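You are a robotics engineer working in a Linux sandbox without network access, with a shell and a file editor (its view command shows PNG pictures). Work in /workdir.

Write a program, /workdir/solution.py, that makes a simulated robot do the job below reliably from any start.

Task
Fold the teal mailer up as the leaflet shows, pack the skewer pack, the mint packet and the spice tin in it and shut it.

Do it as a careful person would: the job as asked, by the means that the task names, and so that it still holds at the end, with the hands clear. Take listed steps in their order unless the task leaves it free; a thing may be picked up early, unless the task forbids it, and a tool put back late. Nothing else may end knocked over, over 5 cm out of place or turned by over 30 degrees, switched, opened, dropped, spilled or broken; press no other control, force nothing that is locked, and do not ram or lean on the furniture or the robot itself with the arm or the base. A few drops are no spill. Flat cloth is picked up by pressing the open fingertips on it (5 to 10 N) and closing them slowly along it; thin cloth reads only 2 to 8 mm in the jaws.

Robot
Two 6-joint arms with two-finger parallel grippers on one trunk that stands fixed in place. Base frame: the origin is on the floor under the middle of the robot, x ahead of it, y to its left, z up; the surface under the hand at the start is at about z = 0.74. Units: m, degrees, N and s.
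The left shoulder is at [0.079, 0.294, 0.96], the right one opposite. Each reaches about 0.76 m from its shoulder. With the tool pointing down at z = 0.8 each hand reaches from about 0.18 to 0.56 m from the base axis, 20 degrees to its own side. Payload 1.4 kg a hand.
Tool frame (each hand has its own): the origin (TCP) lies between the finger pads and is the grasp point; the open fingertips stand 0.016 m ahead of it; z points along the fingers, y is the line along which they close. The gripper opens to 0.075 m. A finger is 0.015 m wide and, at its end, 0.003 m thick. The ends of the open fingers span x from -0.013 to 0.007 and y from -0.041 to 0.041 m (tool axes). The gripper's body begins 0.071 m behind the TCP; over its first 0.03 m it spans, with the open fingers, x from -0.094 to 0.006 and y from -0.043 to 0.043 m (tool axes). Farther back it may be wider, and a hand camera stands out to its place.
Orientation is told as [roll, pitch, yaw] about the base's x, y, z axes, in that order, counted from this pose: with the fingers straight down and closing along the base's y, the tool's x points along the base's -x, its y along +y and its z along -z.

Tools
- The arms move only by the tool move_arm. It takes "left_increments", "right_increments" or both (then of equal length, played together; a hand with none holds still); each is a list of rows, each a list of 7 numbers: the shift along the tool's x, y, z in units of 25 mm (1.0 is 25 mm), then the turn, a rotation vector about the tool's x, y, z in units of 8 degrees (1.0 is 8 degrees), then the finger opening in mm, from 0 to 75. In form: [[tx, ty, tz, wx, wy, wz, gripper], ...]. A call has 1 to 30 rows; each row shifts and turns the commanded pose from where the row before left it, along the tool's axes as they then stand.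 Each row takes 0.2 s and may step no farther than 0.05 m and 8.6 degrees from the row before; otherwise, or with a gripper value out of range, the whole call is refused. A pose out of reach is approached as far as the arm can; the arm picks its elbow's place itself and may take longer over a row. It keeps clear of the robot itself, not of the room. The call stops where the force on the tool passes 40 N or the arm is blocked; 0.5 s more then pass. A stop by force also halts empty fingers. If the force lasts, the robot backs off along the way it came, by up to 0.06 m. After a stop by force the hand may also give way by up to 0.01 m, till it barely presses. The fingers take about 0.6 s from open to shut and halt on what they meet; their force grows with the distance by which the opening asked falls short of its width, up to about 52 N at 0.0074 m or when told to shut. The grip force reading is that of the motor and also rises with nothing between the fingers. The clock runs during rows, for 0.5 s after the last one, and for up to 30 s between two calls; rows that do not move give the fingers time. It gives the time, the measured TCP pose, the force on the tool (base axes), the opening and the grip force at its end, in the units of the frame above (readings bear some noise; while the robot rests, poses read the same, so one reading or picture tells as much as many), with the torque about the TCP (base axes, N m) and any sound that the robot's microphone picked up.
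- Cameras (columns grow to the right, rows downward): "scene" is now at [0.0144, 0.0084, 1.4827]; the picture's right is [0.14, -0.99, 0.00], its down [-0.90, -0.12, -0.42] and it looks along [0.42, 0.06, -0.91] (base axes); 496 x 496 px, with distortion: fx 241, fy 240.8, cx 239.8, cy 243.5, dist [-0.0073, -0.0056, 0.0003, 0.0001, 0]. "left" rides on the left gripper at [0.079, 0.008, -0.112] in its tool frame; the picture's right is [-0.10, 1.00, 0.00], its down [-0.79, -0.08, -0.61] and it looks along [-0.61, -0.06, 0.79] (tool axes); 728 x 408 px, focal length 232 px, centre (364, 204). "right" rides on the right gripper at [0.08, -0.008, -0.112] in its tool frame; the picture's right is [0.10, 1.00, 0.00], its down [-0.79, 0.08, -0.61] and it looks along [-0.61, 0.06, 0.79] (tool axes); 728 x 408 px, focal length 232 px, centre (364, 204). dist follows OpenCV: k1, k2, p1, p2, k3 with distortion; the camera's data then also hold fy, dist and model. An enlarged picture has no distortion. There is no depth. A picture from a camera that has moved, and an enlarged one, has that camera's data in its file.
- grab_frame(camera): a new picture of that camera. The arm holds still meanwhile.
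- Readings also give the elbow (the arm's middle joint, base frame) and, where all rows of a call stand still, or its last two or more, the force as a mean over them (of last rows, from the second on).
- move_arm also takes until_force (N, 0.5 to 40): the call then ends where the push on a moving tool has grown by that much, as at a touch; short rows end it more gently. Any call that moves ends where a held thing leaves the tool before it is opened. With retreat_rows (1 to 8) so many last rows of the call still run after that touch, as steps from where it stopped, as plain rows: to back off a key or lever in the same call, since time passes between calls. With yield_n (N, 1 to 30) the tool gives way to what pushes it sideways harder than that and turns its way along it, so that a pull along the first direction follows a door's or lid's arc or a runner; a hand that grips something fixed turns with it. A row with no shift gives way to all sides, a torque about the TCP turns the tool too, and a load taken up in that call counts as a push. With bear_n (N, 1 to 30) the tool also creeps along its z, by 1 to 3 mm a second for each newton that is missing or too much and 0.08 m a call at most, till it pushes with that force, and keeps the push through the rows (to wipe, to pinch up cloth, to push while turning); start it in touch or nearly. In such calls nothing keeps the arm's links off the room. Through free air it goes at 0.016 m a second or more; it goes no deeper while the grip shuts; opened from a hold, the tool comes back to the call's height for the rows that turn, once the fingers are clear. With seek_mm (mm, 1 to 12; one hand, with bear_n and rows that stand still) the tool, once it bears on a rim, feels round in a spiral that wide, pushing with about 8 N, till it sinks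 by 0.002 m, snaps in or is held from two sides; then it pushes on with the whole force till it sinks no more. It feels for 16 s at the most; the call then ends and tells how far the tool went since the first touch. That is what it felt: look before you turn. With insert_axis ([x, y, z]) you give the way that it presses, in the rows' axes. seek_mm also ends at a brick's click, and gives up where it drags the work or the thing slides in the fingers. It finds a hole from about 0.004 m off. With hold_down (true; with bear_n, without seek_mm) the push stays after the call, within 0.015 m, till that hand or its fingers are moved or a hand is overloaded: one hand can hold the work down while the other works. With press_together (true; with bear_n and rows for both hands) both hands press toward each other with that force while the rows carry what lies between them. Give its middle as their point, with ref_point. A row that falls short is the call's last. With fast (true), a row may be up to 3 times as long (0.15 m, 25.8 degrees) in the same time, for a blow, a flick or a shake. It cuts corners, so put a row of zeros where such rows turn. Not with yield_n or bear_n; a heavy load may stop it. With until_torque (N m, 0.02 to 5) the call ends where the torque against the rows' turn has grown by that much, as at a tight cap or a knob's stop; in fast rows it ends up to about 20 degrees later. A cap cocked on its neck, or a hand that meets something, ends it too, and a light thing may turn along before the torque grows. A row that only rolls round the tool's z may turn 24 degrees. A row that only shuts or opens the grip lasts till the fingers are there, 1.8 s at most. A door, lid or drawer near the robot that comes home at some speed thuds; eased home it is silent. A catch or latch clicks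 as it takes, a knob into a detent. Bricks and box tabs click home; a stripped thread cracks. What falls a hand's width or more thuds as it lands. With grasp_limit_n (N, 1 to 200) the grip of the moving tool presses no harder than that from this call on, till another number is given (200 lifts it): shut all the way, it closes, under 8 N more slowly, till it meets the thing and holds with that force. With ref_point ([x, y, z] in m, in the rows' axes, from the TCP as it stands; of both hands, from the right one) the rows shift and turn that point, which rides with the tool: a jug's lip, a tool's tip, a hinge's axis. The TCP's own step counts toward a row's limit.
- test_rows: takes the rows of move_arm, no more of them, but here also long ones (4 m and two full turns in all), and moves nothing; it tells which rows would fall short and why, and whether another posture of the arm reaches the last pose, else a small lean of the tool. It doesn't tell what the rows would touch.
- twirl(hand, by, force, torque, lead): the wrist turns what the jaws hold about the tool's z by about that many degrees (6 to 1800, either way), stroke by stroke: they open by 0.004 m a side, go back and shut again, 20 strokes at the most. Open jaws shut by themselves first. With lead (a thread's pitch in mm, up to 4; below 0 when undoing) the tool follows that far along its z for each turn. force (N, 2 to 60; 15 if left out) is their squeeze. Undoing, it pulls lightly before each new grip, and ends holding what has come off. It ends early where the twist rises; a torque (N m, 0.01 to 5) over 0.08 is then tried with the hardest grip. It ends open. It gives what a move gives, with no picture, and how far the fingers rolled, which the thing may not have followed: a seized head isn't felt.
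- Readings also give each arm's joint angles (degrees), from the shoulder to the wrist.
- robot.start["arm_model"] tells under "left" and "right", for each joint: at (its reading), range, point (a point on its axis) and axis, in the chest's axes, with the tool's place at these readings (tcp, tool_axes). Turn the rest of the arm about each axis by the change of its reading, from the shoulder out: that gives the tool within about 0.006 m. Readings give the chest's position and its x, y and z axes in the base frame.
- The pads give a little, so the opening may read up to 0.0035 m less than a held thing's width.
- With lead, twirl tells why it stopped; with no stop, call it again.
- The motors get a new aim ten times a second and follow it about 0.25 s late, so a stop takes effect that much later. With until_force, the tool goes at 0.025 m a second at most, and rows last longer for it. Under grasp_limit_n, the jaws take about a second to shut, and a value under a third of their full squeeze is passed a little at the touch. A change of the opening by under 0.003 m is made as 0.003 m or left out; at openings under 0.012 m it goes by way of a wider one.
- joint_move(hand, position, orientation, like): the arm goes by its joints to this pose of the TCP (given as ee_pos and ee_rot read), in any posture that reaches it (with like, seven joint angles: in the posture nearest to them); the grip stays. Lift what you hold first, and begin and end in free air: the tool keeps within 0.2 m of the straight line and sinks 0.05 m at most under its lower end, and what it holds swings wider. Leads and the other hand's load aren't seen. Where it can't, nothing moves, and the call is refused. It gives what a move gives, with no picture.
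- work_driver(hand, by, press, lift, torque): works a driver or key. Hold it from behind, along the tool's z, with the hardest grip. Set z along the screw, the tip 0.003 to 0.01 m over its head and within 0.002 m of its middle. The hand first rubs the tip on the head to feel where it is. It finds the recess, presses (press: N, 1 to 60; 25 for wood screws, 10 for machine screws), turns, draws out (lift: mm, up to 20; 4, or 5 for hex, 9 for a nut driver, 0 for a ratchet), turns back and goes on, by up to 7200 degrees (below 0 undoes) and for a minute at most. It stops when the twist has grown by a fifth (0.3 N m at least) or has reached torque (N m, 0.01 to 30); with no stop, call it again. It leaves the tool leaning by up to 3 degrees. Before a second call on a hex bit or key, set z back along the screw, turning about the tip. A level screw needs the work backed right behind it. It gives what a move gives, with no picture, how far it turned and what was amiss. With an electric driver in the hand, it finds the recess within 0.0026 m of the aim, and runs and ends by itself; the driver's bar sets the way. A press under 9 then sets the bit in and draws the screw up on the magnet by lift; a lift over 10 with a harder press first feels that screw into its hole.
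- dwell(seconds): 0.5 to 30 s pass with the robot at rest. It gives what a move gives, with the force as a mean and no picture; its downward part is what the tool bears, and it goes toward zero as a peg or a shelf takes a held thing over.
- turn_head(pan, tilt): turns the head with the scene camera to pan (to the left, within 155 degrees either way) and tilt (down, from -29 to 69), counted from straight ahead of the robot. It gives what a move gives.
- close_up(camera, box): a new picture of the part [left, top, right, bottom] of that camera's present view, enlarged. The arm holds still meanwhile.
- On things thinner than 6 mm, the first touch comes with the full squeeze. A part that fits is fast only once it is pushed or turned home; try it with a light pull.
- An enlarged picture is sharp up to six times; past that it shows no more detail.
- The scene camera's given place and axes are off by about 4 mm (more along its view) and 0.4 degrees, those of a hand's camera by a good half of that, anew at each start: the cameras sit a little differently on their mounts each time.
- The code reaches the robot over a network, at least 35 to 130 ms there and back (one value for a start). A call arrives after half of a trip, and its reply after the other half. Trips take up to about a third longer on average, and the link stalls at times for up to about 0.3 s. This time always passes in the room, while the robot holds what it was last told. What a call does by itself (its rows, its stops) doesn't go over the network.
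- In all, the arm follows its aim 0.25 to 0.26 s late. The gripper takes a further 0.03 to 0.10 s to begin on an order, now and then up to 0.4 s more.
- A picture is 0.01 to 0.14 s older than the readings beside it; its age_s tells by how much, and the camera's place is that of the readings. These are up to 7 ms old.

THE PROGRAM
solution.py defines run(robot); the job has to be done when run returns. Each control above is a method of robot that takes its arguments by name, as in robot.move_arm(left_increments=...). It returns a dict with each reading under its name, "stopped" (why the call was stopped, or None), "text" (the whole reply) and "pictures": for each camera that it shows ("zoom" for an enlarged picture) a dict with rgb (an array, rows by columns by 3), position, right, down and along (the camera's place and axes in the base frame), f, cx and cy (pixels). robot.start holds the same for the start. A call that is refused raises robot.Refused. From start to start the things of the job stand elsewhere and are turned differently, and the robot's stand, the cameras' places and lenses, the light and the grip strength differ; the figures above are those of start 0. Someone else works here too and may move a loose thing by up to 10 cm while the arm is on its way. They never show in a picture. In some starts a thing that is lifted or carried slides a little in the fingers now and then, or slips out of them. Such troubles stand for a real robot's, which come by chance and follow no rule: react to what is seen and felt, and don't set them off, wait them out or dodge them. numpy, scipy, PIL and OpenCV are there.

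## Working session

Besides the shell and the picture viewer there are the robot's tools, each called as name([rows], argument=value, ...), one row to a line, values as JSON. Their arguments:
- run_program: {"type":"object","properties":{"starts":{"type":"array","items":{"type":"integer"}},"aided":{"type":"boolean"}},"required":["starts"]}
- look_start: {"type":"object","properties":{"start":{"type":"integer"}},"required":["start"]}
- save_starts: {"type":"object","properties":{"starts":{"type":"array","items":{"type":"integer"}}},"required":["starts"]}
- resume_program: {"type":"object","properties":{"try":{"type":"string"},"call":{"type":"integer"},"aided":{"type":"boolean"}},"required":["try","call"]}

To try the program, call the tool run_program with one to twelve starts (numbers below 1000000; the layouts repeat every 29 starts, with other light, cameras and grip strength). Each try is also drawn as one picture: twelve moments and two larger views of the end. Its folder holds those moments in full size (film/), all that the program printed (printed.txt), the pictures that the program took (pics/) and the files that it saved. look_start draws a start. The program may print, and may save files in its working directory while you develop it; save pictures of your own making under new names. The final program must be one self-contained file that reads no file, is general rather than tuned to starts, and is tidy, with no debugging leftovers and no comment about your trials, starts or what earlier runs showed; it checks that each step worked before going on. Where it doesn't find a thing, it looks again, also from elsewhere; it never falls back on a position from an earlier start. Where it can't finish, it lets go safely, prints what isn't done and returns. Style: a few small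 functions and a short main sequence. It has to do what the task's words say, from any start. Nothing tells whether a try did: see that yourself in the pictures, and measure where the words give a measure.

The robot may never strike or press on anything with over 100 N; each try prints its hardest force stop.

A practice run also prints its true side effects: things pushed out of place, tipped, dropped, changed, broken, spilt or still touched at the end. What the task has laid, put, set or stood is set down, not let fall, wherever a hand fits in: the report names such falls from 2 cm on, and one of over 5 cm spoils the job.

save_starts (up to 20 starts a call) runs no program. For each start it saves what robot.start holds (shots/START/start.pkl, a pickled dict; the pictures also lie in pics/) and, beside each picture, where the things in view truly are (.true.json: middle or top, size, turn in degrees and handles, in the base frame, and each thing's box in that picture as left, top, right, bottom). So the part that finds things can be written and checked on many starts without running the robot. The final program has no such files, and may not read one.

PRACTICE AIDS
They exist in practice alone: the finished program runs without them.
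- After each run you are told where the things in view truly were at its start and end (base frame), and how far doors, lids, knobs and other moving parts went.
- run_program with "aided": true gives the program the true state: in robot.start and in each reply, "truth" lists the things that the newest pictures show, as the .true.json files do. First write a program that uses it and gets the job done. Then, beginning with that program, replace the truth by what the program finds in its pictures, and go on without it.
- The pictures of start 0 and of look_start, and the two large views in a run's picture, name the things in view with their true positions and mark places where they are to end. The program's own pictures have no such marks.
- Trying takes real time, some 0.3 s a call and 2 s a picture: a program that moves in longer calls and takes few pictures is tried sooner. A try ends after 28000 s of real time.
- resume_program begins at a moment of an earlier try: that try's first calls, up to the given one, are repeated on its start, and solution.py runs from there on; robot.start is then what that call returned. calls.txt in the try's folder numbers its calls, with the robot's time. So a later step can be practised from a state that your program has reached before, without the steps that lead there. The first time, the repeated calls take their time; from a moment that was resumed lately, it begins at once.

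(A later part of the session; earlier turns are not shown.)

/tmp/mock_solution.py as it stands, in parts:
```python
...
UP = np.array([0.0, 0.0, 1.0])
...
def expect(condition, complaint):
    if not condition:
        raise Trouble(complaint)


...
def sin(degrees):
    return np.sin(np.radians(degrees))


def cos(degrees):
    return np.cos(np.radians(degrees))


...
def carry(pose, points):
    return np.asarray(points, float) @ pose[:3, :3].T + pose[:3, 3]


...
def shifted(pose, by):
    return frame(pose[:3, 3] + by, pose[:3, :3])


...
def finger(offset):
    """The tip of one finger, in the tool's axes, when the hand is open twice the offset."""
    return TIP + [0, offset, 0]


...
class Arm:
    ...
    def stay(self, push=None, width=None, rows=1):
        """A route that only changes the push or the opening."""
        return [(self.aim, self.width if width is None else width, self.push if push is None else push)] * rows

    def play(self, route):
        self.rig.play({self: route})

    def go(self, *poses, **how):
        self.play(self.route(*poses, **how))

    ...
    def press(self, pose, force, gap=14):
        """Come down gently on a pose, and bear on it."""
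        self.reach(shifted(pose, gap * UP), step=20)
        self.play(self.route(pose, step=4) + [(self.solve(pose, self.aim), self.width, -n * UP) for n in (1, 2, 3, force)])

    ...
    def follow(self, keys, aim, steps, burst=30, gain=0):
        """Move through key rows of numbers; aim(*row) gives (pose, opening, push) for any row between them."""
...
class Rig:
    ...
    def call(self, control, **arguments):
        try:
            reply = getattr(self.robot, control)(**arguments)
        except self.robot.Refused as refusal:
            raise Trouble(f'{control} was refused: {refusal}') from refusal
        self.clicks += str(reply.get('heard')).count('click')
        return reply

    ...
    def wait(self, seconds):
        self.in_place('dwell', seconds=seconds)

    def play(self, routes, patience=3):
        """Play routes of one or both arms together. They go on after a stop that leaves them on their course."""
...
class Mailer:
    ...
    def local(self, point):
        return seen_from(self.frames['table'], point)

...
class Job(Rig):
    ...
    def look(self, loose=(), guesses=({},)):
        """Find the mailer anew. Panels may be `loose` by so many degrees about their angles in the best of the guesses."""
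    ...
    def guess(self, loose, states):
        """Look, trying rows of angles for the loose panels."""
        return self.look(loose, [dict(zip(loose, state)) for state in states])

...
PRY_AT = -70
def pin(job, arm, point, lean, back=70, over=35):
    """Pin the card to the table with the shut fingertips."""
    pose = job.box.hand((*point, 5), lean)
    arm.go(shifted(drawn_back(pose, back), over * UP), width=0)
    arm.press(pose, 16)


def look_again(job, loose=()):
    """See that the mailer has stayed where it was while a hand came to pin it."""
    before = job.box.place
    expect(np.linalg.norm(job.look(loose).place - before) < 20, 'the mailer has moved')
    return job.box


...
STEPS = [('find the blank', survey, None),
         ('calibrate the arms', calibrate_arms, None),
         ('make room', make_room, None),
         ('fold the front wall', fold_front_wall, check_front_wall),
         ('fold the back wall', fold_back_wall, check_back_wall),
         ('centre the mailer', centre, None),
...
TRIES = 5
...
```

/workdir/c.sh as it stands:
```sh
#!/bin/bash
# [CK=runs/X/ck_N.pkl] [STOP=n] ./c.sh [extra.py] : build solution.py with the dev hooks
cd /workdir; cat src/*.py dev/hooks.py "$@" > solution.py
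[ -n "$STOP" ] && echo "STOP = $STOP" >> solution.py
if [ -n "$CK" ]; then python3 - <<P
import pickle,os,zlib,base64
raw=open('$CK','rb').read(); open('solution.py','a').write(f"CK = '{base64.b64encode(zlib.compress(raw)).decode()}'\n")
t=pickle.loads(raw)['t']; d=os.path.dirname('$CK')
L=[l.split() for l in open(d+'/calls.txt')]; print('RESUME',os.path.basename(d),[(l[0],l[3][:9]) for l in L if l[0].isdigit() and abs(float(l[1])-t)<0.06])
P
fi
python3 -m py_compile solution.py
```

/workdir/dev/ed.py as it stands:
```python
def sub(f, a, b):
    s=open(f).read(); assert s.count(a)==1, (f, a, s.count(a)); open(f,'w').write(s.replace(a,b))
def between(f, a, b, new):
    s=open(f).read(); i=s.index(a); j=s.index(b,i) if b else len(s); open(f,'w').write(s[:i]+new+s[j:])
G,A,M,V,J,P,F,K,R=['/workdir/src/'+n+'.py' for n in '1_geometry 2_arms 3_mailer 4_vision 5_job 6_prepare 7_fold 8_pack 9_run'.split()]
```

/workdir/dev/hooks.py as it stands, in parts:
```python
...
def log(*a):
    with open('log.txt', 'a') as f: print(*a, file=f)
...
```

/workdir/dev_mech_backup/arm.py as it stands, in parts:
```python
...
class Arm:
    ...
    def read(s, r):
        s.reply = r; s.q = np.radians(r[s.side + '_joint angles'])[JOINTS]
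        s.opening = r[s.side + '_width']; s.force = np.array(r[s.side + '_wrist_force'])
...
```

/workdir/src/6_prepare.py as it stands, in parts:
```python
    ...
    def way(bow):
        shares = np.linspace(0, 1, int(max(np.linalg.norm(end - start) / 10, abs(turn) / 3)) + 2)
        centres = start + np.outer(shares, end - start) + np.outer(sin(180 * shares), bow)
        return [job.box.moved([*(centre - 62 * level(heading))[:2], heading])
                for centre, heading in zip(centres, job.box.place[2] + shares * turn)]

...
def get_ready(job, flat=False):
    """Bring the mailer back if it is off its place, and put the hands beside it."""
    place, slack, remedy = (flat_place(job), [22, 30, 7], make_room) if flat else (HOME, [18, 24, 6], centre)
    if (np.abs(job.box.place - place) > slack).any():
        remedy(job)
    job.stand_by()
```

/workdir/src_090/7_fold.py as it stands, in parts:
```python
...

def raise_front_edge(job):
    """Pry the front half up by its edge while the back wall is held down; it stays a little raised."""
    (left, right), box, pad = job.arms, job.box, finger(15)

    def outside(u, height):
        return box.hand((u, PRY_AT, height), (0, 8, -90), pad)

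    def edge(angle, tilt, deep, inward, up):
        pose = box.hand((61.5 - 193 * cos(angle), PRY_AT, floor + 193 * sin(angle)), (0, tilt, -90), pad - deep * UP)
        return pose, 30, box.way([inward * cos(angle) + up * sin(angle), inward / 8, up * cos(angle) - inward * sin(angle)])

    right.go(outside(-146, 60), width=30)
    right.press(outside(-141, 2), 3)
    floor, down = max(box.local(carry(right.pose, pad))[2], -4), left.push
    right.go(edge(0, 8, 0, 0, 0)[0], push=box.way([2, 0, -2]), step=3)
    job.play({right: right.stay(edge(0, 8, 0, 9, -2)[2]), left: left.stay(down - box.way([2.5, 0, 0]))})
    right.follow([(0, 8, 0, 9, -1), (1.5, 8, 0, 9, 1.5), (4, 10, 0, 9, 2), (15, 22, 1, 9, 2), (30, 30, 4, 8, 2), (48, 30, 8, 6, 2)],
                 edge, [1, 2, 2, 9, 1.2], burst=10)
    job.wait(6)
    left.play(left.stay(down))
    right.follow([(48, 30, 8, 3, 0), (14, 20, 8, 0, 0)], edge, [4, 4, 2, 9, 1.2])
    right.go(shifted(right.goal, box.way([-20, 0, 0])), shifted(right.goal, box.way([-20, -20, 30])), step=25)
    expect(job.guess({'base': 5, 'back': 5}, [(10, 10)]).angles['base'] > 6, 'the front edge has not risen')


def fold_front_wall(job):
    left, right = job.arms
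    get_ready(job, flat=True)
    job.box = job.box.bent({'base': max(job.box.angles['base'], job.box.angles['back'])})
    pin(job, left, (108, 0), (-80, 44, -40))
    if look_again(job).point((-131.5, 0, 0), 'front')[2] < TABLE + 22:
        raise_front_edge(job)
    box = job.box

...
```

```bash
cd /workdir
cat > dev/x_pry.py <<'E'

def _trial(job, name, keys, brace=3.5, width=30):
    (left, right), box = job.arms, job.box
    pad = finger(width / 2)
    def hand(u, h, tilt, tip): return box.hand((u, PRY_AT, h), (0, tilt, -90), tip)
    def edge(angle, tilt, deep, inward, up):
        return hand(61.5 - 193 * cos(angle), floor + 193 * sin(angle), tilt, pad - deep * UP), width, box.way([inward * cos(angle) + up * sin(angle), inward / 8, up * cos(angle) - inward * sin(angle)])
    log('TRIAL', name); t0, force = keys[0][1], keys[0][3]
    right.go(hand(-146, 40, t0, pad), width=width); right.press(hand(-141, 2, t0, pad), 3)
    floor, down = max(box.local(carry(right.pose, pad))[2], -4), left.push
    right.go(edge(0, t0, 0, 0, 0)[0], push=box.way([2, 0, -2]), step=3)
    job.play({right: right.stay(edge(0, t0, 0, force, -2)[2]), left: left.stay(down - box.way([brace, 0, 0]))})
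    right.follow(keys, edge, [1, 2, 2, 9, 1.2], burst=6); job.wait(3); job.call('close_up', camera='right', box=[350, 140, 430, 200])
    log('RESULT', name, '->', round(TR.get('base', 0))); ok = TR['base'] > 5
    left.play(left.stay(down))
    right.follow([(*keys[-1][:3], 3, 0), (6, 14, 6, 0, 0)], edge, [4, 4, 2, 9, 1.2])
    right.go(shifted(right.goal, box.way([-20, 0, 0])), shifted(right.goal, box.way([-20, 0, 35])), step=25); job.look()
    return TR['base'] > 1

def _exp(job):
    get_ready(job, flat=True); pin(job, job.left, (108, 0), (-80, 44, -40)); look_again(job)
    for t in TRIALS:
        if _trial(job, *t): break
STEPS[3] = ('exp', _exp, None); TRIES = 1
TRIALS = [('ff std', [(0, 8, 0, 9, -1), (1.5, 8, 0, 9, 1.5), (4, 10, 0, 9, 2.5), (15, 22, 1, 9, 5), (30, 30, 4, 8, 6), (45, 30, 8, 6, 6)]),
          ('ff flat', [(0, 8, 0, 9, -1), (1.5, 8, 0, 9, 1.5), (4, 8, 0, 9, 2.5), (15, 8, 1, 9, 5), (30, 8, 4, 9, 6), (45, 15, 8, 6, 6)]),
          ('ff neg', [(0, 8, 0, 9, -1), (1.5, 7, 0, 9, 1.5), (4, 2, 0, 9, 2.5), (15, -18, 0, 9, 5), (30, -33, 0, 9, 6)])]
E
CK=runs/090_start20/ck_3.pkl STOP=4 ./c.sh dev/x_pry.py
```

```text
RESUME 090_start20 [('205', 'move_arm')]
```

resume_program(try="090_start20", call=205, aided=true)

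```text
start 20: the program ran to its end; ended at 394 s after 53 calls; force stops 0; side effects: kit box back is still touched; picture: runs/095_start20/film.png
truly, at the start (base frame, m): teal mailer middle [0.445, 0.09, 0.741], turned 33.0 degrees; skewer pack middle [0.363, -0.249, 0.748], turned -176.0 degrees; teal mailer inside top [0.442, 0.094, 0.743], turned 33.0 degrees; mint packet middle [0.613, 0.369, 0.748], turned -121.0 degrees; spice tin middle [0.453, 0.491, 0.748], turned -149.0 degrees; teal mailer left inner wall middle [0.262, -0.026, 0.741], turned to 0.0 degrees (shut 90.0, open 0.0); teal mailer left wall top middle [0.295, -0.005, 0.741], turned to 0.0 degrees (shut 90.0, open 0.0); teal mailer left outer wall middle [0.327, 0.015, 0.741], turned to 0.0 degrees (shut 90.0, open 0.0); teal mailer left front ear middle [0.388, -0.059, 0.741], turned to -0.0 degrees (shut 90.0, open 0.0); teal mailer left back ear middle [0.286, 0.102, 0.741], turned to 0.0 degrees (shut 90.0, open 0.0); teal mailer left lid wing middle [0.241, 0.189, 0.741], turned to 0.0 degrees (shut 90.0, open 0.0); teal mailer front wall middle [0.497, 0.009, 0.741], turned to 0.0 degrees (shut 90.0, open 0.0); teal mailer back wall middle [0.392, 0.172, 0.741], turned to -0.0 degrees (shut 90.0, open 0.0); teal mailer tuck flap middle [0.292, 0.33, 0.741], turned to -0.0 degrees (shut 90.0, open 0.0); teal mailer lid middle [0.341, 0.252, 0.741], turned to -0.0 degrees (shut 90.0, open 0.0); teal mailer right lid wing middle [0.441, 0.317, 0.741], turned to 0.0 degrees (shut 90.0, open 0.0)
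truly, at the end (base frame, m): teal mailer middle [0.43, 0.003, 0.744], turned -89.0 degrees; skewer pack middle [0.361, -0.368, 0.748], turned -176.0 degrees; teal mailer inside top [0.434, 0.003, 0.745], turned -89.0 degrees; mint packet middle [0.322, 0.469, 0.748], turned -121.0 degrees; spice tin middle [0.405, 0.576, 0.748], turned -178.0 degrees; teal mailer back wall middle [0.527, 0.004, 0.741], turned to 2.2 degrees (shut 90.0, open 0.0); teal mailer lid middle [0.622, 0.005, 0.742], turned to 0.2 degrees (shut 90.0, open 0.0); teal mailer right front ear middle [0.336, -0.126, 0.747], turned to -0.0 degrees (shut 90.0, open 0.0); teal mailer front wall middle [0.333, 0.002, 0.747], turned to -0.2 degrees (shut 90.0, open 0.0); teal mailer left back ear middle [0.524, 0.132, 0.742], turned to 0.1 degrees (shut 90.0, open 0.0); teal mailer left lid wing middle [0.621, 0.124, 0.742], turned to 0.2 degrees (shut 90.0, open 0.0); teal mailer right back ear middle [0.527, -0.123, 0.742], turned to 0.1 degrees (shut 90.0, open 0.0); teal mailer left outer wall middle [0.428, 0.142, 0.744], turned to 0.1 degrees (shut 90.0, open 0.0); teal mailer right lid wing middle [0.624, -0.113, 0.742], turned to 0.2 degrees (shut 90.0, open 0.0); teal mailer right outer wall middle [0.431, -0.136, 0.744], turned to 0.1 degrees (shut 90.0, open 0.0); teal mailer tuck flap middle [0.714, 0.006, 0.742], turned to 0.2 degrees (shut 90.0, open 0.0)
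truly, parts that move: teal mailer left inner wall turns from 90 (shut) to 0 (open) degrees: 0 at the start, 0 to 0.2 on the way, 0.2 at the end; teal mailer left wall top turns from 90 (shut) to 0 (open) degrees: 0 at the start, 0 to 0.4 on the way, 0.3 at the end; teal mailer left outer wall turns from 90 (shut) to 0 (open) degrees: 0 at the start, 0 to 0.6 on the way, 0.1 at the end; teal mailer left front ear turns from 90 (shut) to 0 (open) degrees: -0 at the start, -0 to 0.1 on the way, 0.1 at the end; teal mailer left back ear turns from 90 (shut) to 0 (open) degrees: 0 at the start, 0 to 0.1 on the way, 0.1 at the end; teal mailer left lid wing turns from 90 (shut) to 0 (open) degrees: 0 at the start, 0 to 0.2 on the way, 0.2 at the end; teal mailer front wall turns from 90 (shut) to 0 (open) degrees: 0 at the start, -0.2 to 8.5 on the way, -0.2 at the end; teal mailer back wall turns from 90 (shut) to 0 (open) degrees: -0 at the start, -0 to 23.6 on the way, 2.2 at the end
Not done: fold the back wall, centre the mailer, fold the left ears, fold the right ears, square the walls up, lock the left wall, lock the right wall, pack the skewer pack, pack the mint packet, pack the spice tin, fold the tuck flap, fold the left wing, fold the right wing, shut the lid
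```

```bash
cd /workdir && grep -a "TRIAL\|RESULT\|follow\|STOP" runs/095_start20/log.txt | sed 's/ q[-0-9,]* sent[-0-9,]*//; s/follow:314<_trial:[0-9]*//' | cut -c1-170 | head -70; ls runs/095_start20/pics/*.png | tr '\n' ' ' | sed 's/runs.095_start20.pics.//g'
```

```text
TRIAL ff std
  338  R p-112,-70,20 e4,0,4 w31 F-2,3,-3 | front=2 back=4 base=4
  340  R p-110,-70,42 e4,0,7 w31 F-3,4,-2 | front=5 back=9 base=9
  342  R p-105,-71,64 e6,-1,9 w31 F-4,4,0 | front=8 back=14 x=432 base=14
  344  R p-63,-57,103 e42,13,30 w30 F0,0,-4 | front=0 back=0 x=430 base=0
  346  R p-54,-53,124 e43,17,35 w30 F0,1,-3 |
  347  R p-45,-53,140 e42,17,34 w30 F-2,-1,-5 |
  349  R p-36,-56,151 e39,14,31 w30 F-2,1,-5 |
  351  R p-26,-58,160 e36,12,27 w30 F-6,-6,-1 |
  352  R p-22,-59,162 e36,12,25 w30 F-6,-6,0 |
RESULT ff std -> 0
  359  R p-113,-70,19 e1,0,1 w30 F-4,-3,3 |
TRIAL ff flat
  372  R p-112,-67,17 e4,3,2 w31 F-11,-3,-5 | back=4 base=4
  374  R p-110,-68,36 e4,2,3 w31 F-11,-1,-5 | front=4 back=8 base=8
  376  R p-105,-68,54 e4,2,4 w31 F-10,-2,-4 | front=6 back=13 base=13
  377  R p-100,-68,71 e4,2,4 w31 F-11,-3,-4 | front=8 back=17 x=433 base=18
  379  R p-90,-68,91 e6,2,8 w31 F-11,-4,-2 | back=24 x=435 base=24
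  381  R p-24,-47,124 e63,23,25 w30 F0,0,-6 | front=0 back=2 x=430 base=2
  383  R p-19,-50,139 e57,20,24 w30 F0,2,-4 |
  385  R p-14,-52,149 e49,18,21 w30 F-2,0,-5 |
  386  R p-10,-53,154 e48,17,21 w30 F-1,1,-5 |
RESULT ff flat -> 2
  393  R p-114,-73,19 e1,-3,1 w30 F1,0,4 |
249_zoom.png 269_zoom.png 273_zoom.png 295_zoom.png 299_zoom.png 
```

```bash
cd /workdir
python3 - <<'E'
exec(open('dev/ed.py').read())
between(F,'def raise_front_edge(job):','def fold_front_wall(job):','''def pry_front_edge(job, keys):
    """Press a fingertip against the front edge and raise it for a while. Keys: the front half's angle, the hand's tilt,
    how far up the finger the edge lies, and the inward and upward force."""
    (left, right), box, pad = job.arms, job.box, finger(30)

    def outside(u, height):
        return box.hand((u, PRY_AT, height), (0, 8, -90), pad)

    def edge(angle, tilt, deep, inward, up):
        point = (61.5 - 193 * cos(angle), PRY_AT, floor + 193 * sin(angle))
        push = [inward * cos(angle) + up * sin(angle), inward / 8, up * cos(angle) - inward * sin(angle)]
        return box.hand(point, (0, tilt, -90), pad - deep * UP), 60, box.way(push)

    right.go(outside(-148, 60), width=60)
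    right.press(outside(-142, 2), 3)
    floor, down = max(box.local(carry(right.pose, pad))[2], -4), left.push
    right.go(edge(0, 8, 0, 0, 0)[0], push=box.way([2, 0, -2]), step=3)
    job.play({right: right.stay(edge(0, 8, 0, 9, -2)[2]), left: left.stay(down - box.way([3, 0, 0]))})
    right.follow([(0, 8, 0, 9, -1), (1.5, 8, 0, 9, 1.5), *keys], edge, [1, 2, 2, 9, 1.2], burst=15)
    job.wait(5)
    left.play(left.stay(down))
    right.follow([(*keys[-1][:3], 3, 0), (12, 12, keys[-1][2], 0, 0)], edge, [4, 4, 2, 9, 1.2])
    right.go(shifted(right.goal, box.way([-22, 0, 0])), shifted(right.goal, box.way([-22, -10, 20])), step=25)


def raise_front_edge(job):
    """Pry the front half up while the back wall is held down: first by friction alone, which leaves a gap under the
    edge, then further with the finger in that gap."""
    pry_front_edge(job, [(4, 5, 0, 9, 2.5), (15, -3, 0, 9, 4.5), (27, -12, 0, 9, 5.5)])
    pry_front_edge(job, [(4, 11, 0, 9, 2), (15, 22, 1, 8, 3), (30, 30, 4, 7, 3), (44, 30, 8, 6, 3)])
    expect(job.guess({'base': 5, 'back': 5}, [(10, 10)]).angles['base'] > 6, 'the front edge has not risen')


''')
E
grep -n "def pry_front_edge" -B3 -A3 src/7_fold.py; grep -n "def fold_front_wall" -B4 src/7_fold.py; cat m.sh; STEPS='[3]' PLACE='[430,0,0]' ./m.sh 0 | grep -v "body 90\|finger 90" | tail; STEPS='[3]' PLACE='[390,100,6]' ./m.sh 0 | grep -v "body 90\|finger 90" | tail
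```

```text
30-    over_wall(job, arm)
31-
32-
33:def pry_front_edge(job, keys):
34-    """Press a fingertip against the front edge and raise it for a while. Keys: the front half's angle, the hand's tilt,
35-    how far up the finger the edge lies, and the inward and upward force."""
36-    (left, right), box, pad = job.arms, job.box, finger(30)
62-    pry_front_edge(job, [(4, 11, 0, 9, 2), (15, 22, 1, 8, 3), (30, 30, 4, 7, 3), (44, 30, 8, 6, 3)])
63-    expect(job.guess({'base': 5, 'back': 5}, [(10, 10)]).angles['base'] > 6, 'the front edge has not risen')
64-
65-
66:def fold_front_wall(job):
#!/bin/bash
# [PLACE='[420,0,0]'] [ONLY=1] ./m.sh [start] : dry run of src on the mock
cd /workdir; cat src/*.py > /tmp/mock_solution.py; python3 dev/mock2.py "$@" 2>&1 | tail -${T:-40} | cut -c1-200
0 edge 204 at [430.   0.   0.]
The mailer is folded, packed and shut.
pry_front_edge FOREARM CMD 45  at 1148
fold_front_wall ELBOW 19 right at 1182
fold_front_wall TRUNK CMD 17 right at 1182,1183
fold_front_wall leaned 12 right[ 16.  81.  43.  85.  27. -55.] at 1189,1191
mock ok 103 s
0 edge 204 at [390. 100.   6.]
The mailer is folded, packed and shut.
pry_front_edge FOREARM CMD 44  at 1148
fold_front_wall ELBOW 18 right at 1181,1182,1183
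fold_front_wall TRUNK CMD 15 right at 1182,1183
fold_front_wall leaned 11 right[ 16.  81.  44.  85.  27. -56.] at 1189,1191
mock ok 151 s
```

```bash
cd /workdir && grep -n "FOREARM\|TRUNK\|ELBOW" dev/mock2.py | cut -c1-260; sed -n 1148p /tmp/mock_solution.py
```

```text
18:    for a, (q, w, f) in state.items(): note('ELBOW', 175 - np.degrees(q[2]), 19, a.name)
21:    note('FOREARM CMD', forearm(*C.values()), 45, '')
23:        X = np.vstack([v for k, v in parts.items() if k != 'l1']); note('TRUNK CMD', np.maximum(np.hypot(X[:, 0], np.maximum(abs(X[:, 1]) - 280, 0)) - 160, X[:, 2] - 920).min(), 22, a.name)
    right.follow([(0, 8, 0, 9, -1), (1.5, 8, 0, 9, 1.5), *keys], edge, [1, 2, 2, 9, 1.2], burst=15)
```

```bash
cd /workdir && CK=runs/090_start20/ck_3.pkl STOP=4 ./c.sh
```

```text
RESUME 090_start20 [('205', 'move_arm')]
```

resume_program(try="090_start20", call=205, aided=true)

```text
start 20: the program ran to its end; ended at 426 s after 62 calls; force stops 0; side effects: none; picture: runs/096_start20/film.png
truly, at the start (base frame, m): teal mailer middle [0.445, 0.09, 0.741], turned 33.0 degrees; skewer pack middle [0.363, -0.249, 0.748], turned -176.0 degrees; teal mailer inside top [0.442, 0.094, 0.743], turned 33.0 degrees; mint packet middle [0.613, 0.369, 0.748], turned -121.0 degrees; spice tin middle [0.453, 0.491, 0.748], turned -149.0 degrees; teal mailer left inner wall middle [0.262, -0.026, 0.741], turned to 0.0 degrees (shut 90.0, open 0.0); teal mailer left wall top middle [0.295, -0.005, 0.741], turned to 0.0 degrees (shut 90.0, open 0.0); teal mailer left outer wall middle [0.327, 0.015, 0.741], turned to 0.0 degrees (shut 90.0, open 0.0); teal mailer left front ear middle [0.388, -0.059, 0.741], turned to -0.0 degrees (shut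 90.0, open 0.0); teal mailer left back ear middle [0.286, 0.102, 0.741], turned to 0.0 degrees (shut 90.0, open 0.0); teal mailer left lid wing middle [0.241, 0.189, 0.741], turned to 0.0 degrees (shut 90.0, open 0.0); teal mailer front wall middle [0.497, 0.009, 0.741], turned to 0.0 degrees (shut 90.0, open 0.0); teal mailer back wall middle [0.392, 0.172, 0.741], turned to -0.0 degrees (shut 90.0, open 0.0); teal mailer tuck flap middle [0.292, 0.33, 0.741], turned to -0.0 degrees (shut 90.0, open 0.0); teal mailer lid middle [0.341, 0.252, 0.741], turned to -0.0 degrees (shut 90.0, open 0.0); teal mailer right lid wing middle [0.441, 0.317, 0.741], turned to 0.0 degrees (shut 90.0, open 0.0)
truly, at the end (base frame, m): teal mailer middle [0.444, -0.008, 0.76], turned -90.0 degrees; skewer pack middle [0.361, -0.368, 0.748], turned -176.0 degrees; teal mailer inside top [0.448, -0.008, 0.76], turned -90.0 degrees; mint packet middle [0.322, 0.469, 0.748], turned -121.0 degrees; spice tin middle [0.405, 0.576, 0.748], turned -178.0 degrees; teal mailer right front ear middle [0.391, -0.136, 0.812], turned to -0.8 degrees (shut 90.0, open 0.0); teal mailer left inner wall middle [0.443, 0.208, 0.761], turned to 0.2 degrees (shut 90.0, open 0.0); teal mailer front wall middle [0.391, -0.008, 0.812], turned to 83.3 degrees (shut 90.0, open 0.0); teal mailer left wall top middle [0.443, 0.17, 0.76], turned to 0.3 degrees (shut 90.0, open 0.0); teal mailer left outer wall middle [0.443, 0.131, 0.76], turned to 0.5 degrees (shut 90.0, open 0.0); teal mailer right outer wall middle [0.444, -0.147, 0.76], turned to 0.0 degrees (shut 90.0, open 0.0); teal mailer left front ear middle [0.39, 0.119, 0.811], turned to -1.2 degrees (shut 90.0, open 0.0); teal mailer left back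 ear middle [0.536, 0.12, 0.742], turned to 1.0 degrees (shut 90.0, open 0.0); teal mailer right wall top middle [0.445, -0.186, 0.76], turned to -0.1 degrees (shut 90.0, open 0.0); teal mailer right inner wall middle [0.445, -0.224, 0.76], turned to 0.0 degrees (shut 90.0, open 0.0); teal mailer left lid wing middle [0.633, 0.112, 0.742], turned to 0.2 degrees (shut 90.0, open 0.0)
truly, parts that move: teal mailer left inner wall turns from 90 (shut) to 0 (open) degrees: 0 at the start, 0 to 0.2 on the way, 0.2 at the end; teal mailer left wall top turns from 90 (shut) to 0 (open) degrees: 0 at the start, 0 to 0.4 on the way, 0.3 at the end; teal mailer left outer wall turns from 90 (shut) to 0 (open) degrees: 0 at the start, 0 to 2.6 on the way, 0.5 at the end; teal mailer left front ear turns from 90 (shut) to 0 (open) degrees: -0 at the start, -8.9 to 0.1 on the way, -1.2 at the end; teal mailer left back ear turns from 90 (shut) to 0 (open) degrees: 0 at the start, 0 to 1 on the way, 1 at the end; teal mailer left lid wing turns from 90 (shut) to 0 (open) degrees: 0 at the start, 0 to 0.2 on the way, 0.2 at the end; teal mailer front wall turns from 90 (shut) to 0 (open) degrees: 0 at the start, 0 to 140.6 on the way, 83.3 at the end; teal mailer back wall turns from 90 (shut) to 0 (open) degrees: -0 at the start, -0 to 45 on the way, 17.4 at the end
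Not done: fold the back wall, centre the mailer, fold the left ears, fold the right ears, square the walls up, lock the left wall, lock the right wall, pack the skewer pack, pack the mint packet, pack the spice tin, fold the tuck flap, fold the left wing, fold the right wing, shut the lid
```

```bash
cd /workdir && grep -a "pry_front\|LOOK\|STOP\|TROUBLE" runs/096_start20/log.txt | sed 's/ q[-0-9,]* sent[-0-9,]*//; s/<[a-z_]*:[0-9]*//' | cut -c1-150 | head -70
```

```text
325 LOOK look_again:1116 [423.8  -2.2   0.1] d-5,-6,0  | 
  329 pry_front_edge:1143 R p-122,-68,65 e-3,2,1 w60 F-4,-5,0 |
  334 press:281 R p-114,-71,4 e-1,-1,-2 w60 F1,0,6 |
  336 pry_front_edge:1146 R p-102,-70,4 e0,0,0 w60 F-8,-5,2 |
  337 pry_front_edge:1147 L p101,4,-1 e-7,4,-6 w0 F5,2,20 R p-99,-70,5 e3,0,1 w60 F-13,-6,2 |
  340 follow:314 R p-91,-73,45 e6,-3,5 w60 F-16,-7,1 | front=6 back=11 x=432 base=11
  344 follow:314 R p-71,-73,89 e11,-3,10 w60 F-18,-9,2 | front=8 back=26 x=437 base=26
  345 follow:314 R p-70,-73,91 e11,-3,10 w60 F-19,-7,2 |
  351 pry_front_edge:1150 L p106,3,1 e-2,3,-4 w0 F-2,1,20 |
  353 follow:314 R p-100,-75,48 e-2,-5,2 w60 F6,5,-2 | front=1 back=6 x=432 y=2 base=6
  354 pry_front_edge:1152 R p-115,-77,72 e5,3,6 w60 F3,5,0 |
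  355 pry_front_edge:1143 R p-115,-68,66 e3,2,1 w60 F-6,-4,-1 |
  362 press:281 R p-113,-70,4 e-1,0,-2 w60 F0,-1,4 | back=2 base=2
  364 pry_front_edge:1146 R p-100,-69,5 e2,1,1 w60 F-6,-4,3 |
  365 pry_front_edge:1147 L p105,3,1 e-3,3,-4 w0 F0,3,20 R p-94,-67,6 e8,3,2 w60 F-11,-4,3 | back=4
  369 follow:314 R p-61,-55,73 e37,15,23 w60 F4,6,-2 | front=5 back=26 lO=2 rO=2 x=439 base=27
  372 follow:314 R p-52,-57,116 e32,13,19 w60 F3,2,-5 | back=36 x=444 base=36
  376 follow:314 R p-38,-60,142 e19,10,9 w60 F-6,-5,-2 | back=43 x=449 base=43
  377 follow:314 R p-33,-60,145 e14,10,3 w60 F-8,-5,-2 | back=45 base=45
  384 pry_front_edge:1150 L p107,2,2 e-1,2,-3 w0 F-4,1,19 |
  386 follow:314 R p-96,-70,40 e0,0,2 w60 F-5,-3,1 | front=1 back=18 x=435 base=18
  387 pry_front_edge:1152 R p-110,-74,66 e8,6,7 w60 F3,3,1 | back=16 base=16
387 LOOK raise_front_edge:1160 [428.1  -3.9   0.9] d-6,-6,0 base=16 back=15 | 
426 LOOK check_front_wall:1197 [436.9 -14.4   0.2] d-7,-6,0 base=17 front=84 back=17 | 
```

```bash
cd /workdir
cat src/8_pack.py src/9_run.py; grep -a "TROUBLE\|STOP" runs/090_start{5,9,18,19,21,26}/log.txt | sed 's/ q[-0-9,]* sent[-0-9,]*//; s/runs.090_start//; s/.log.txt//' | cut -c1-230
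```

```text
# ---------------------------------------------------------------- packing and shutting

def gripping(point, heading, cant=0):
    """The pose that holds a flat thing by its long sides, canted about its length."""
    point = np.asarray(point, float)
    return hinged(point, np.radians(cant) * level(heading)) @ tool(point, *leaning(heading, 20, 0))


def bed_of(name):
    """The height in the mailer of what one of the goods is laid on."""
    return CARD + sum(GOODS[other][2] for other in list(GOODS)[:list(GOODS).index(name)])


def over_bed(job, arm, name, u, v, height):
    """The grip on one of the goods over the mailer, canted so that the wrist clears the lid."""
    return gripping(job.box.point((u, v, bed_of(name) + 5 + height)), job.box.place[2] - 81 * arm.side, 8 * arm.side)


def take(arm, name, pose, width):
    arm.reach(shifted(pose, 22 * UP), width=width)
    arm.reach(pose, step=6)
    arm.grip(0, 20)
    arm.fetched = pose
    expect(abs(arm.opening - GOODS[name][1]) < 5, f'the fingers missed the {name}')


def set_down(job, arm, name):
    above, v = 96 - bed_of(name), -3.5 * arm.side  # a thing comes to lie a little toward the arm
    arm.reach(over_bed(job, arm, name, 0, v, 10), step=10)
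    expect(abs(arm.opening - GOODS[name][1]) < 5, f'the {name} has slipped')
    arm.go(over_bed(job, arm, name, 0, v, -1), push=-UP, step=3)
    arm.fetched = None
    arm.grip(GOODS[name][1] + 9)
    arm.go(over_bed(job, arm, name, 0, v, above), over_bed(job, arm, name, -15, 230 * arm.side, above + 20), step=25)
    job.stand_back()


def lies_in_box(job, name):
    """The (u, v) and the heading with which one of the goods lies in the mailer, or None."""
    box = job.look()
    for place in find_good(job.zoom(box.corners('base'), 12), name, bed_of(name)):
        spot = box.local([*place[:2], TABLE])[:2]
        if (np.abs(spot) < [45, 70]).all():
            return np.array([*spot, place[2] - box.place[2]])


def fetch(job, name):
    """Carry one of the goods low over the table, then over a side wall into the mailer."""
    arm = park(job, name, stencil([job.box.point([(-150, -180, 0), (-150, 180, 0), (150, 180, 0), (150, -180, 0)])]))
    place, above = job.goods[name], 96 - bed_of(name)
    natural = outward(arm, place)[1] - 15 * arm.side
    start = np.array([*place[:2], TABLE + 5, natural + wrapped(place[2] - natural, 180)])
    end = np.array([*job.box.point((-15, 225 * arm.side, 42)), job.box.place[2] - 81 * arm.side])
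    pick, arm.width = gripping(start[:3], start[3]), 75
    arm.play(arm.swing(arm.solve(shifted(pick, 80 * UP), NEUTRAL)))
    take(arm, name, pick, 75)
    arm.go(*(gripping(row[:3], row[3]) for row in np.linspace(start + [0, 0, 34, 0], end, 4)), step=25, turn=6)
    expect(abs(arm.opening - GOODS[name][1]) < 5, f'the {name} has slipped')
    job.look()
    arm.go(*(over_bed(job, arm, name, u, v * arm.side, above) for u, v in ((-15, 205), (-8, 60), (0, 0))), step=25, turn=6)
    set_down(job, arm, name)


def regrasp(job, name, spot):
    """Take one of the goods up in the mailer, with the hand that it is turned for, and lay it in the middle."""
    arm = min(job.arms, key=lambda arm: abs(wrapped(spot[2] + 81 * arm.side, 180)))
    turn = np.radians(np.clip(wrapped(spot[2] + 81 * arm.side, 180), -12, 12))
    pose, arm.width = over_bed(job, arm, name, *spot[:2], 1), min(GOODS[name][1] + 26, 73)
    arm.play(arm.swing(arm.solve(over_bed(job, arm, name, -15, 230 * arm.side, 110), NEUTRAL)))
    arm.go(over_bed(job, arm, name, *spot[:2], 96 - bed_of(name)))
    take(arm, name, hinged(carry(pose, TIP), turn * UP) @ pose, arm.width)
    set_down(job, arm, name)


def pack(job, name):
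    """Lay one of the goods lengthwise in the middle of the mailer, on those before it."""
    job.stand_back()
    spot = lies_in_box(job, name)
    if (np.abs(job.box.place - HOME) > [25, 40, 8]).any():
        centre(job)
    if spot is None:
        fetch(job, name)
    else:
        regrasp(job, name, spot)


def check_packed(job, name):
    spot = lies_in_box(job, name)
    expect(spot is not None, f'the {name} is not in the mailer')
    job.goods.pop(name, None)
    job.unpacked = [other for other in job.unpacked if other != name]
    expect(abs(spot[0]) < 12 and abs(spot[1]) < min(85 - GOODS[name][0] / 2, 20), f'the {name} does not lie in the middle')


def hold_down(job):
    """Bear on the top of the left wall with two fingertips, clear of the lid's way at first."""
    pose = job.box.hand((-29, 101, 73), (-90, 48, 180), TIP + [-7, 0, 0])
    job.left.go(shifted(drawn_back(pose, 80), 20 * UP), width=40)
    job.left.press(pose, 11)


def let_up(job):
    job.left.ease()
    job.left.go(*(shifted(job.left.goal, job.box.way(way)) for way in ([0, 8, 14], [0, 90, 75])), step=20)


def tuck_grip(box, side):
    return box.pinching('tuck', (294, 62 * side), -108 * side, -side)


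def take_tuck(job, arm):
    pose = tuck_grip(job.box, arm.side)
    arm.go(drawn_back(pose, 75), width=32)
    arm.reach(drawn_back(pose, 40), pose, step=15)
    arm.pinch('tuck flap')


def fold_tuck(job):
    get_ready(job)
    hold_down(job)
    box, arm = job.look({'lid': 4, 'tuck': 4}), job.right

    def aim(tuck, lid, back, down):
        return tuck_grip(box.bent({'tuck': tuck, 'lid': lid}), arm.side), 0, box.way([back, 0, -down])

    take_tuck(job, arm)
    start, over = box.angles['tuck'], (124, -20, 1, 5)
    arm.follow([(start, box.angles['lid'], 0, 0), (start + 30, 0, 1, 2), over], aim, [5, 3, 2, 2], burst=6)
    job.wait(6)
    arm.follow([over, (66, 1, 0, 0)], aim, 6)
    arm.let_go(80, 32)
    let_up(job)
    job.stand_by()


def check_tuck(job):
    expect(job.guess({'tuck': 14, 'lid': 4}, [(70,), (40,), (10,)]).angles['tuck'] > 58, 'the tuck flap has not stayed bent')


WING = [(-10, 188, -80, 62, -90, 0), (15, 188, -77, 61, -92, 3), (90, 188, -68, 60, -100, 4), (130, 188, -55, 58, -110, 3)]


def wing_angle(job, side):
    return job.guess({('wing', side): 14, 'lid': 4}, [(90,), (50,), (10,)]).angles['wing', side]


def fold_wing(job, side):
    """A wing has to stand nearly square to pass between the wall and the goods, so it is bent further by steps."""
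    arm, holder = job.hands(side)
    get_ready(job)
    take_tuck(job, holder)
    holder.play(holder.stay(-6 * UP))
    job.look()
    furthest = 147
    for _ in range(3):
        push_flap(job, arm, ('wing', side), 134, [*WING, (furthest, 188, -47, 60, -110, 3)])
        short = 89 - wing_angle(job, side)
        if not 3 < short < 15:
            break
        furthest += 1.5 * short
    holder.let_go(80, 32)


def check_wing(job, side):
    expect(wing_angle(job, side) > 83, 'a wing has not stayed in')


def lead_tuck_in(job, arm):
    """Squeeze the lid and its tuck flap to a wedge between the fingers, and bring it over to pass behind the front wall."""
    hold_down(job)
    box = job.look()

    def aim(lid, tuck, tilt, width, back, down):
        point = box.local(box.bent({'lid': lid, 'tuck': tuck}).point((294, -15, 0), 'tuck'))
        return box.hand(point, (0, tilt, -90), finger(width / 2)), width, box.way([back, 0, -down])

    lid, tuck = box.angles['lid'], box.angles['tuck']
    first, bent = (lid - 4, tuck - 4, max(10, 46 - lid), 60, 0, 0), (max(lid, 16), 124, 10, 54, 2, 3.5)
    start = aim(*first)[0]
    arm.go(shifted(start, box.way([-30, -150, 30])), shifted(start, box.way([-20, 0, 30])), width=60)
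    arm.reach(start)
    arm.glide([first, (max(lid, 10), 102, 28, 60, 1, 3), bent], aim)
    arm.insist(2, 0.7)
    wedge = (bent[0] + 2, 126, 10, 34, 0.5, 2)
    arm.glide([bent, wedge], aim)
    let_up(job)
    keys = [(32, 126, 14, 34, 0.5, 2), (45, 126, 25, 34, 0, 2), (58, 121, 34, 35, 0, 2), (67, 114, 40, 39, 0, 2)]
    arm.glide([wedge, *(key for key in keys if key[0] > wedge[0])], aim)


def shut_lid(job):
    get_ready(job)
    arm = job.right

    def on_lid(lid, width):
        point = job.box.local(job.box.bent({'lid': lid}).point((226, -8, 0), 'lid'))
        return job.box.hand(point, (0, 30, -90), finger(-width / 2))

    if job.look().angles['lid'] < 66:
        lead_tuck_in(job, arm)
    else:
        arm.go(shifted(on_lid(60, 48), job.box.way([0, -150, 30])), on_lid(60, 48), width=48)
    for lid, width, force in ((74, 48, 2), (80, 60, 3), (88, 66, 4), (90, 66, 8), (90, 66, 14)):
        arm.go(on_lid(lid, width), width=width, push=-force * UP, step=4)
    job.wait(10)
    arm.lift(90)


def lid_from_the_side(view, box):
    """The mailer with its lid at the angle that best fits the teal that shows above the right wall."""
    points = box.point(list(product(range(-45, 20, 8), [-92], range(72, 170, 2))))
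    teal, eye = sample(view.teal, view.pixels(points)) > 0.5, view.camera[:3, 3]
    return max((box.bent({'lid': angle}) for angle in range(92)), key=lambda box: (np.isfinite(box.first_hit(eye, points)) == teal).sum())


def check_lid(job):
    """From above, a lid ajar looks much like a shut one, so a hand's camera looks at it from the side."""
    job.stand_by()
    job.right.reach(job.box.hand((-20, -190, 80), (80, 57, 0)), width=75)
    job.box = lid_from_the_side(job.from_hand(job.right), job.box)
    job.stand_by()
    job.stand_back()
    box = job.guess({'tuck': 8, 'lid': 1}, [(90,), (65,)])
    expect(box.angles['lid'] > 86 and box.angles['tuck'] > 78, 'the lid is not shut')


# ---------------------------------------------------------------- the job

def for_both_sides(what, act, check):
    return [(what.format(word), partial(act, side=side), partial(check, side=side)) for word, side in (('left', 1), ('right', -1))]


STEPS = [('find the blank', survey, None),
         ('calibrate the arms', calibrate_arms, None),
         ('make room', make_room, None),
         ('fold the front wall', fold_front_wall, check_front_wall),
         ('fold the back wall', fold_back_wall, check_back_wall),
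         ('centre the mailer', centre, None),
         *for_both_sides('fold the {} ears', fold_ears, check_ears),
         ('square the walls up', square_up, check_square),
         *for_both_sides('lock the {} wall', fold_side_wall, check_side_wall),
         *((f'pack the {name}', partial(pack, name=name), partial(check_packed, name=name)) for name in GOODS),
         ('fold the tuck flap', fold_tuck, check_tuck),
         *for_both_sides('fold the {} wing', fold_wing, check_wing),
         ('shut the lid', shut_lid, check_lid)]
TRIES = 5


def put_back(arm):
    """Set what a hand still carries down where it was taken."""
    pose, arm.fetched = arm.fetched, None
    if pose is not None and arm.opening > 20:
        arm.go(*(shifted(stage, (TABLE + 120 - stage[2, 3]) * UP) for stage in (arm.goal, pose)), step=25, turn=6)
        arm.press(pose, 1)


def retreat(job):
    """Let go of whatever the hands touch and take them away, last the one that holds the mailer down."""
    for arm in sorted(job.arms, key=lambda arm: -arm.push[2] * (arm.width == 0)):
        with suppress(Trouble):
            put_back(arm)
        with suppress(Trouble):
            arm.ease()
            arm.grip(min(75, arm.opening + 14))
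            arm.go(drawn_back(arm.goal, 40), step=20)
        with suppress(Trouble):
            arm.lift(70)
    with suppress(Trouble):
        job.stand_back()


def attempt(job, action):
    try:
        action(job)
        return True
    except Trouble as trouble:
        print(trouble)
        retreat(job)
        return False


def carry_out(job, act, check):
    """Try a step until it is done. Where it has a check, that alone tells, and what it sees guides the next try."""
    for _ in range(TRIES):
        acted = attempt(job, act)
        if attempt(job, check) if check else acted:
            return True
    return False


def run(robot):
    job = Job(robot)
    for number, (_, act, check) in enumerate(STEPS):
        if not carry_out(job, act, check):
            print('Not done:', ', '.join(step[0] for step in STEPS[number:]))
            return
    print('The mailer is folded, packed and shut.')
5:  637 follow:314<glide:320 L p15,102,32 e-4,-1,-1 w18 F-1,-2,0 | lFE=90 lBE=90 lT=69 lI=111  STOP stopped in row 6 (left hand): the held thing left the tool; the commanded pose is now the measured one
5:  738 press_home:1390<lock_side:1409 R p17,-95,14 e-1,4,-1 w15 F-1,1,1 | back=89  STOP stopped in row 5 (right hand): the held thing left the tool; the commanded pose is now the measured one
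5:  796 in_place:347<grip:297 R p3,6,10 e3,2,3 w45 F1,0,2 | skx=450 sky=64 skz=751 skw=-102 skt=0  STOP stopped in row 1 (right hand): the force on the tool passed its limit at 40 N (the readings are from after the stop); the comm
5:TROUBLE the skewer pack does not lie in the middle check_packed:1532
5:  945 fetch:1497<pack:1522 L p4,438,43 e19,213,1 w25 F0,0,0 | spw=-21  STOP stopped in row 5 (left hand): the held thing left the tool; the commanded pose is now the measured one
5:TROUBLE the spice tin has slipped fetch:1498<pack:1522
5:TROUBLE the spice tin is not in the mailer check_packed:1529
5:  998 fetch:1497<pack:1522 L p0,417,41 e15,192,-1 w37 F1,0,0 | spx=453 spy=490 spw=-30  STOP stopped in row 6 (left hand): the held thing left the tool; the commanded pose is now the measured one
5:TROUBLE the spice tin has slipped fetch:1498<pack:1522
5:TROUBLE the spice tin is not in the mailer check_packed:1529
5:  1226 follow:314<glide:320 R p-6,0,146 e-9,0,-3 w36 F3,3,2 | lid=38 x=438 skx=433 mix=436 spx=438  STOP stopped in row 6 (right hand): the held thing left the tool; the commanded pose is now the measured one
9:  608 press_home:1390<lock_side:1400 L p24,101,17 e6,-2,0 w18 F-1,0,2 | lI=110  STOP stopped in row 10 (left hand): the held thing left the tool; the commanded pose is now the measured one
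9:  616 press_home:1390<lock_side:1404 L p19,100,15 e1,-3,-3 w20 F2,-2,0 | lT=78 lI=102  STOP stopped in row 6 (left hand): the force on the tool passed its limit at 40 N (the readings are from after the stop); the commanded pose 
9:TROUBLE the arm stopped: right hand out of reach, approached as far as the arm can ease:285<unpin:1125
9:  711 follow:314<glide:320 R p12,-92,30 e-6,4,-7 w32 F1,2,0 | rT=82 rI=81 x=442  STOP stopped in row 6 (right hand): the held thing left the tool; the commanded pose is now the measured one
18:  702 follow:314<glide:320 L p19,99,36 e1,-5,3 w18 F0,0,1 | lFE=90 lBE=90 lT=69 lI=108 x=428  STOP stopped in row 6 (left hand): the held thing left the tool; the commanded pose is now the measured one
18:  708 press_home:1390<lock_side:1400 L p18,101,15 e0,-3,-3 w18 F-1,0,2 | lT=76 lI=104  STOP stopped in row 9 (left hand): the held thing left the tool; the commanded pose is now the measured one
18:  719 press_home:1390<lock_side:1409 L p13,98,13 e-5,0,-3 w15 F-2,0,1 | back=88  STOP stopped in row 4 (left hand): the held thing left the tool; the commanded pose is now the measured one
18:  796 follow:314<glide:320 R p11,-96,31 e-7,2,-2 w30 F0,-1,1 | rFE=90 rBE=90 rT=82 rI=86  STOP stopped in row 1 (right hand): the held thing left the tool; the commanded pose is now the measured one
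18:  802 follow:314<glide:320 R p17,-97,32 e0,2,-1 w22 F1,0,-1 | rT=70 rI=104 x=432 y=-5 yaw=0  STOP stopped in row 6 (right hand): the held thing left the tool; the commanded pose is now the measured one
18:  808 follow:314<glide:320 R p19,-100,33 e1,3,1 w18 F0,1,0 | rI=110  STOP stopped in row 6 (right hand): the held thing left the tool; the commanded pose is now the measured one
18:  821 press_home:1390<lock_side:1409 R p14,-97,16 e-4,2,0 w14 F0,1,0 |   STOP stopped in row 4 (right hand): the held thing left the tool; the commanded pose is now the measured one
18:  865 fetch:1497<pack:1522 R p15,-356,40 e30,-131,-2 w0 F0,-1,-1 | skx=460 sky=-412  STOP stopped in row 5 (right hand): the held thing left the tool; the commanded pose is now the measured one
18:TROUBLE the skewer pack has slipped fetch:1498<pack:1522
18:TROUBLE the skewer pack is not in the mailer check_packed:1529
18:  1157 follow:314<glide:320 R p-12,-2,144 e-10,-2,-1 w36 F0,0,2 | lid=42 x=438 skx=437 mix=440 spx=441  STOP stopped in row 6 (right hand): the held thing left the tool; the commanded pose is now the measured one
19:  628 follow:314<glide:320 L p14,97,32 e-5,-2,-3 w23 F0,0,3 | lBE=92 lT=72 lI=100 x=430  STOP stopped in row 6 (left hand): the held thing left the tool; the commanded pose is now the measured one
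19:  636 press_home:1390<lock_side:1400 L p16,102,15 e-2,-2,-3 w18 F-1,0,3 | lBE=90 lT=77 lI=103  STOP stopped in row 9 (left hand): the held thing left the tool; the commanded pose is now the measured one
19:  644 press_home:1390<lock_side:1404 L p15,102,13 e-3,-2,-5 w16 F4,-3,1 | front=87 lT=86 lI=94 SOUND click, click STOP stopped in row 5 (right hand): the force on the tool passed its limit at 40 N (the readings are from after t
19:  651 press_home:1390<lock_side:1409 L p15,96,14 e-3,-3,-2 w15 F-1,-1,2 | back=88  STOP stopped in row 4 (left hand): the held thing left the tool; the commanded pose is now the measured one
19:  742 squeeze_side:1382<lock_side:1403 R p20,-100,19 e2,1,-2 w18 F-2,-1,1 |   STOP stopped in row 1 (right hand): the held thing left the tool; the commanded pose is now the measured one
19:  750 press_home:1390<lock_side:1409 R p16,-96,15 e-2,3,0 w14 F-2,0,1 |   STOP stopped in row 4 (right hand): the held thing left the tool; the commanded pose is now the measured one
19:TROUBLE the skewer pack does not lie in the middle check_packed:1532
21:  626 ease:285<squeeze_side:1381 L p21,103,17 e3,-1,-1 w18 F-1,0,3 | back=84  STOP stopped in row 2 (left hand): the held thing left the tool; the commanded pose is now the measured one
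21:  633 press_home:1390<lock_side:1404 L p16,100,15 e-2,-4,-3 w21 F4,-3,0 | lT=69 lI=108 x=433  STOP stopped in row 5 (left hand): the force on the tool passed its limit at 40 N (the readings are from after the stop); the command
21:  754 press_home:1390<lock_side:1409 R p21,-94,17 e3,5,1 w14 F-3,-1,1 | back=89  STOP stopped in row 4 (right hand): the held thing left the tool; the commanded pose is now the measured one
26:  579 press_home:1390<lock_side:1404 L p16,102,14 e-2,-1,-4 w22 F2,-3,-1 | back=87 lT=93 lI=86 x=442 SOUND click, click STOP stopped in row 6 (left hand): the force on the tool passed its limit at 40 N (the readings are from af
26:  584 press_home:1390<lock_side:1409 L p13,95,15 e-5,-3,-1 w15 F-2,1,1 |   STOP stopped in row 4 (left hand): the held thing left the tool; the commanded pose is now the measured one
26:  675 press_home:1390<lock_side:1404 R p20,-101,16 e2,3,-1 w15 F5,5,0 | rT=94 rI=86 x=447 SOUND click, click STOP stopped in row 5 (left hand): the force on the tool passed its limit at 40 N (the readings are from after the sto
26:  677 relax:384<press_home:1390 |   STOP stopped (right hand): the held thing left the tool; the commanded pose is now the measured one
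26:TROUBLE the fingers missed the mint packet take:1464<fetch:1496
26:TROUBLE the mint packet is not in the mailer check_packed:1529
26:TROUBLE the arm stopped: right hand out of reach, approached as far as the arm can let_go:301<fold_wing:1576
```

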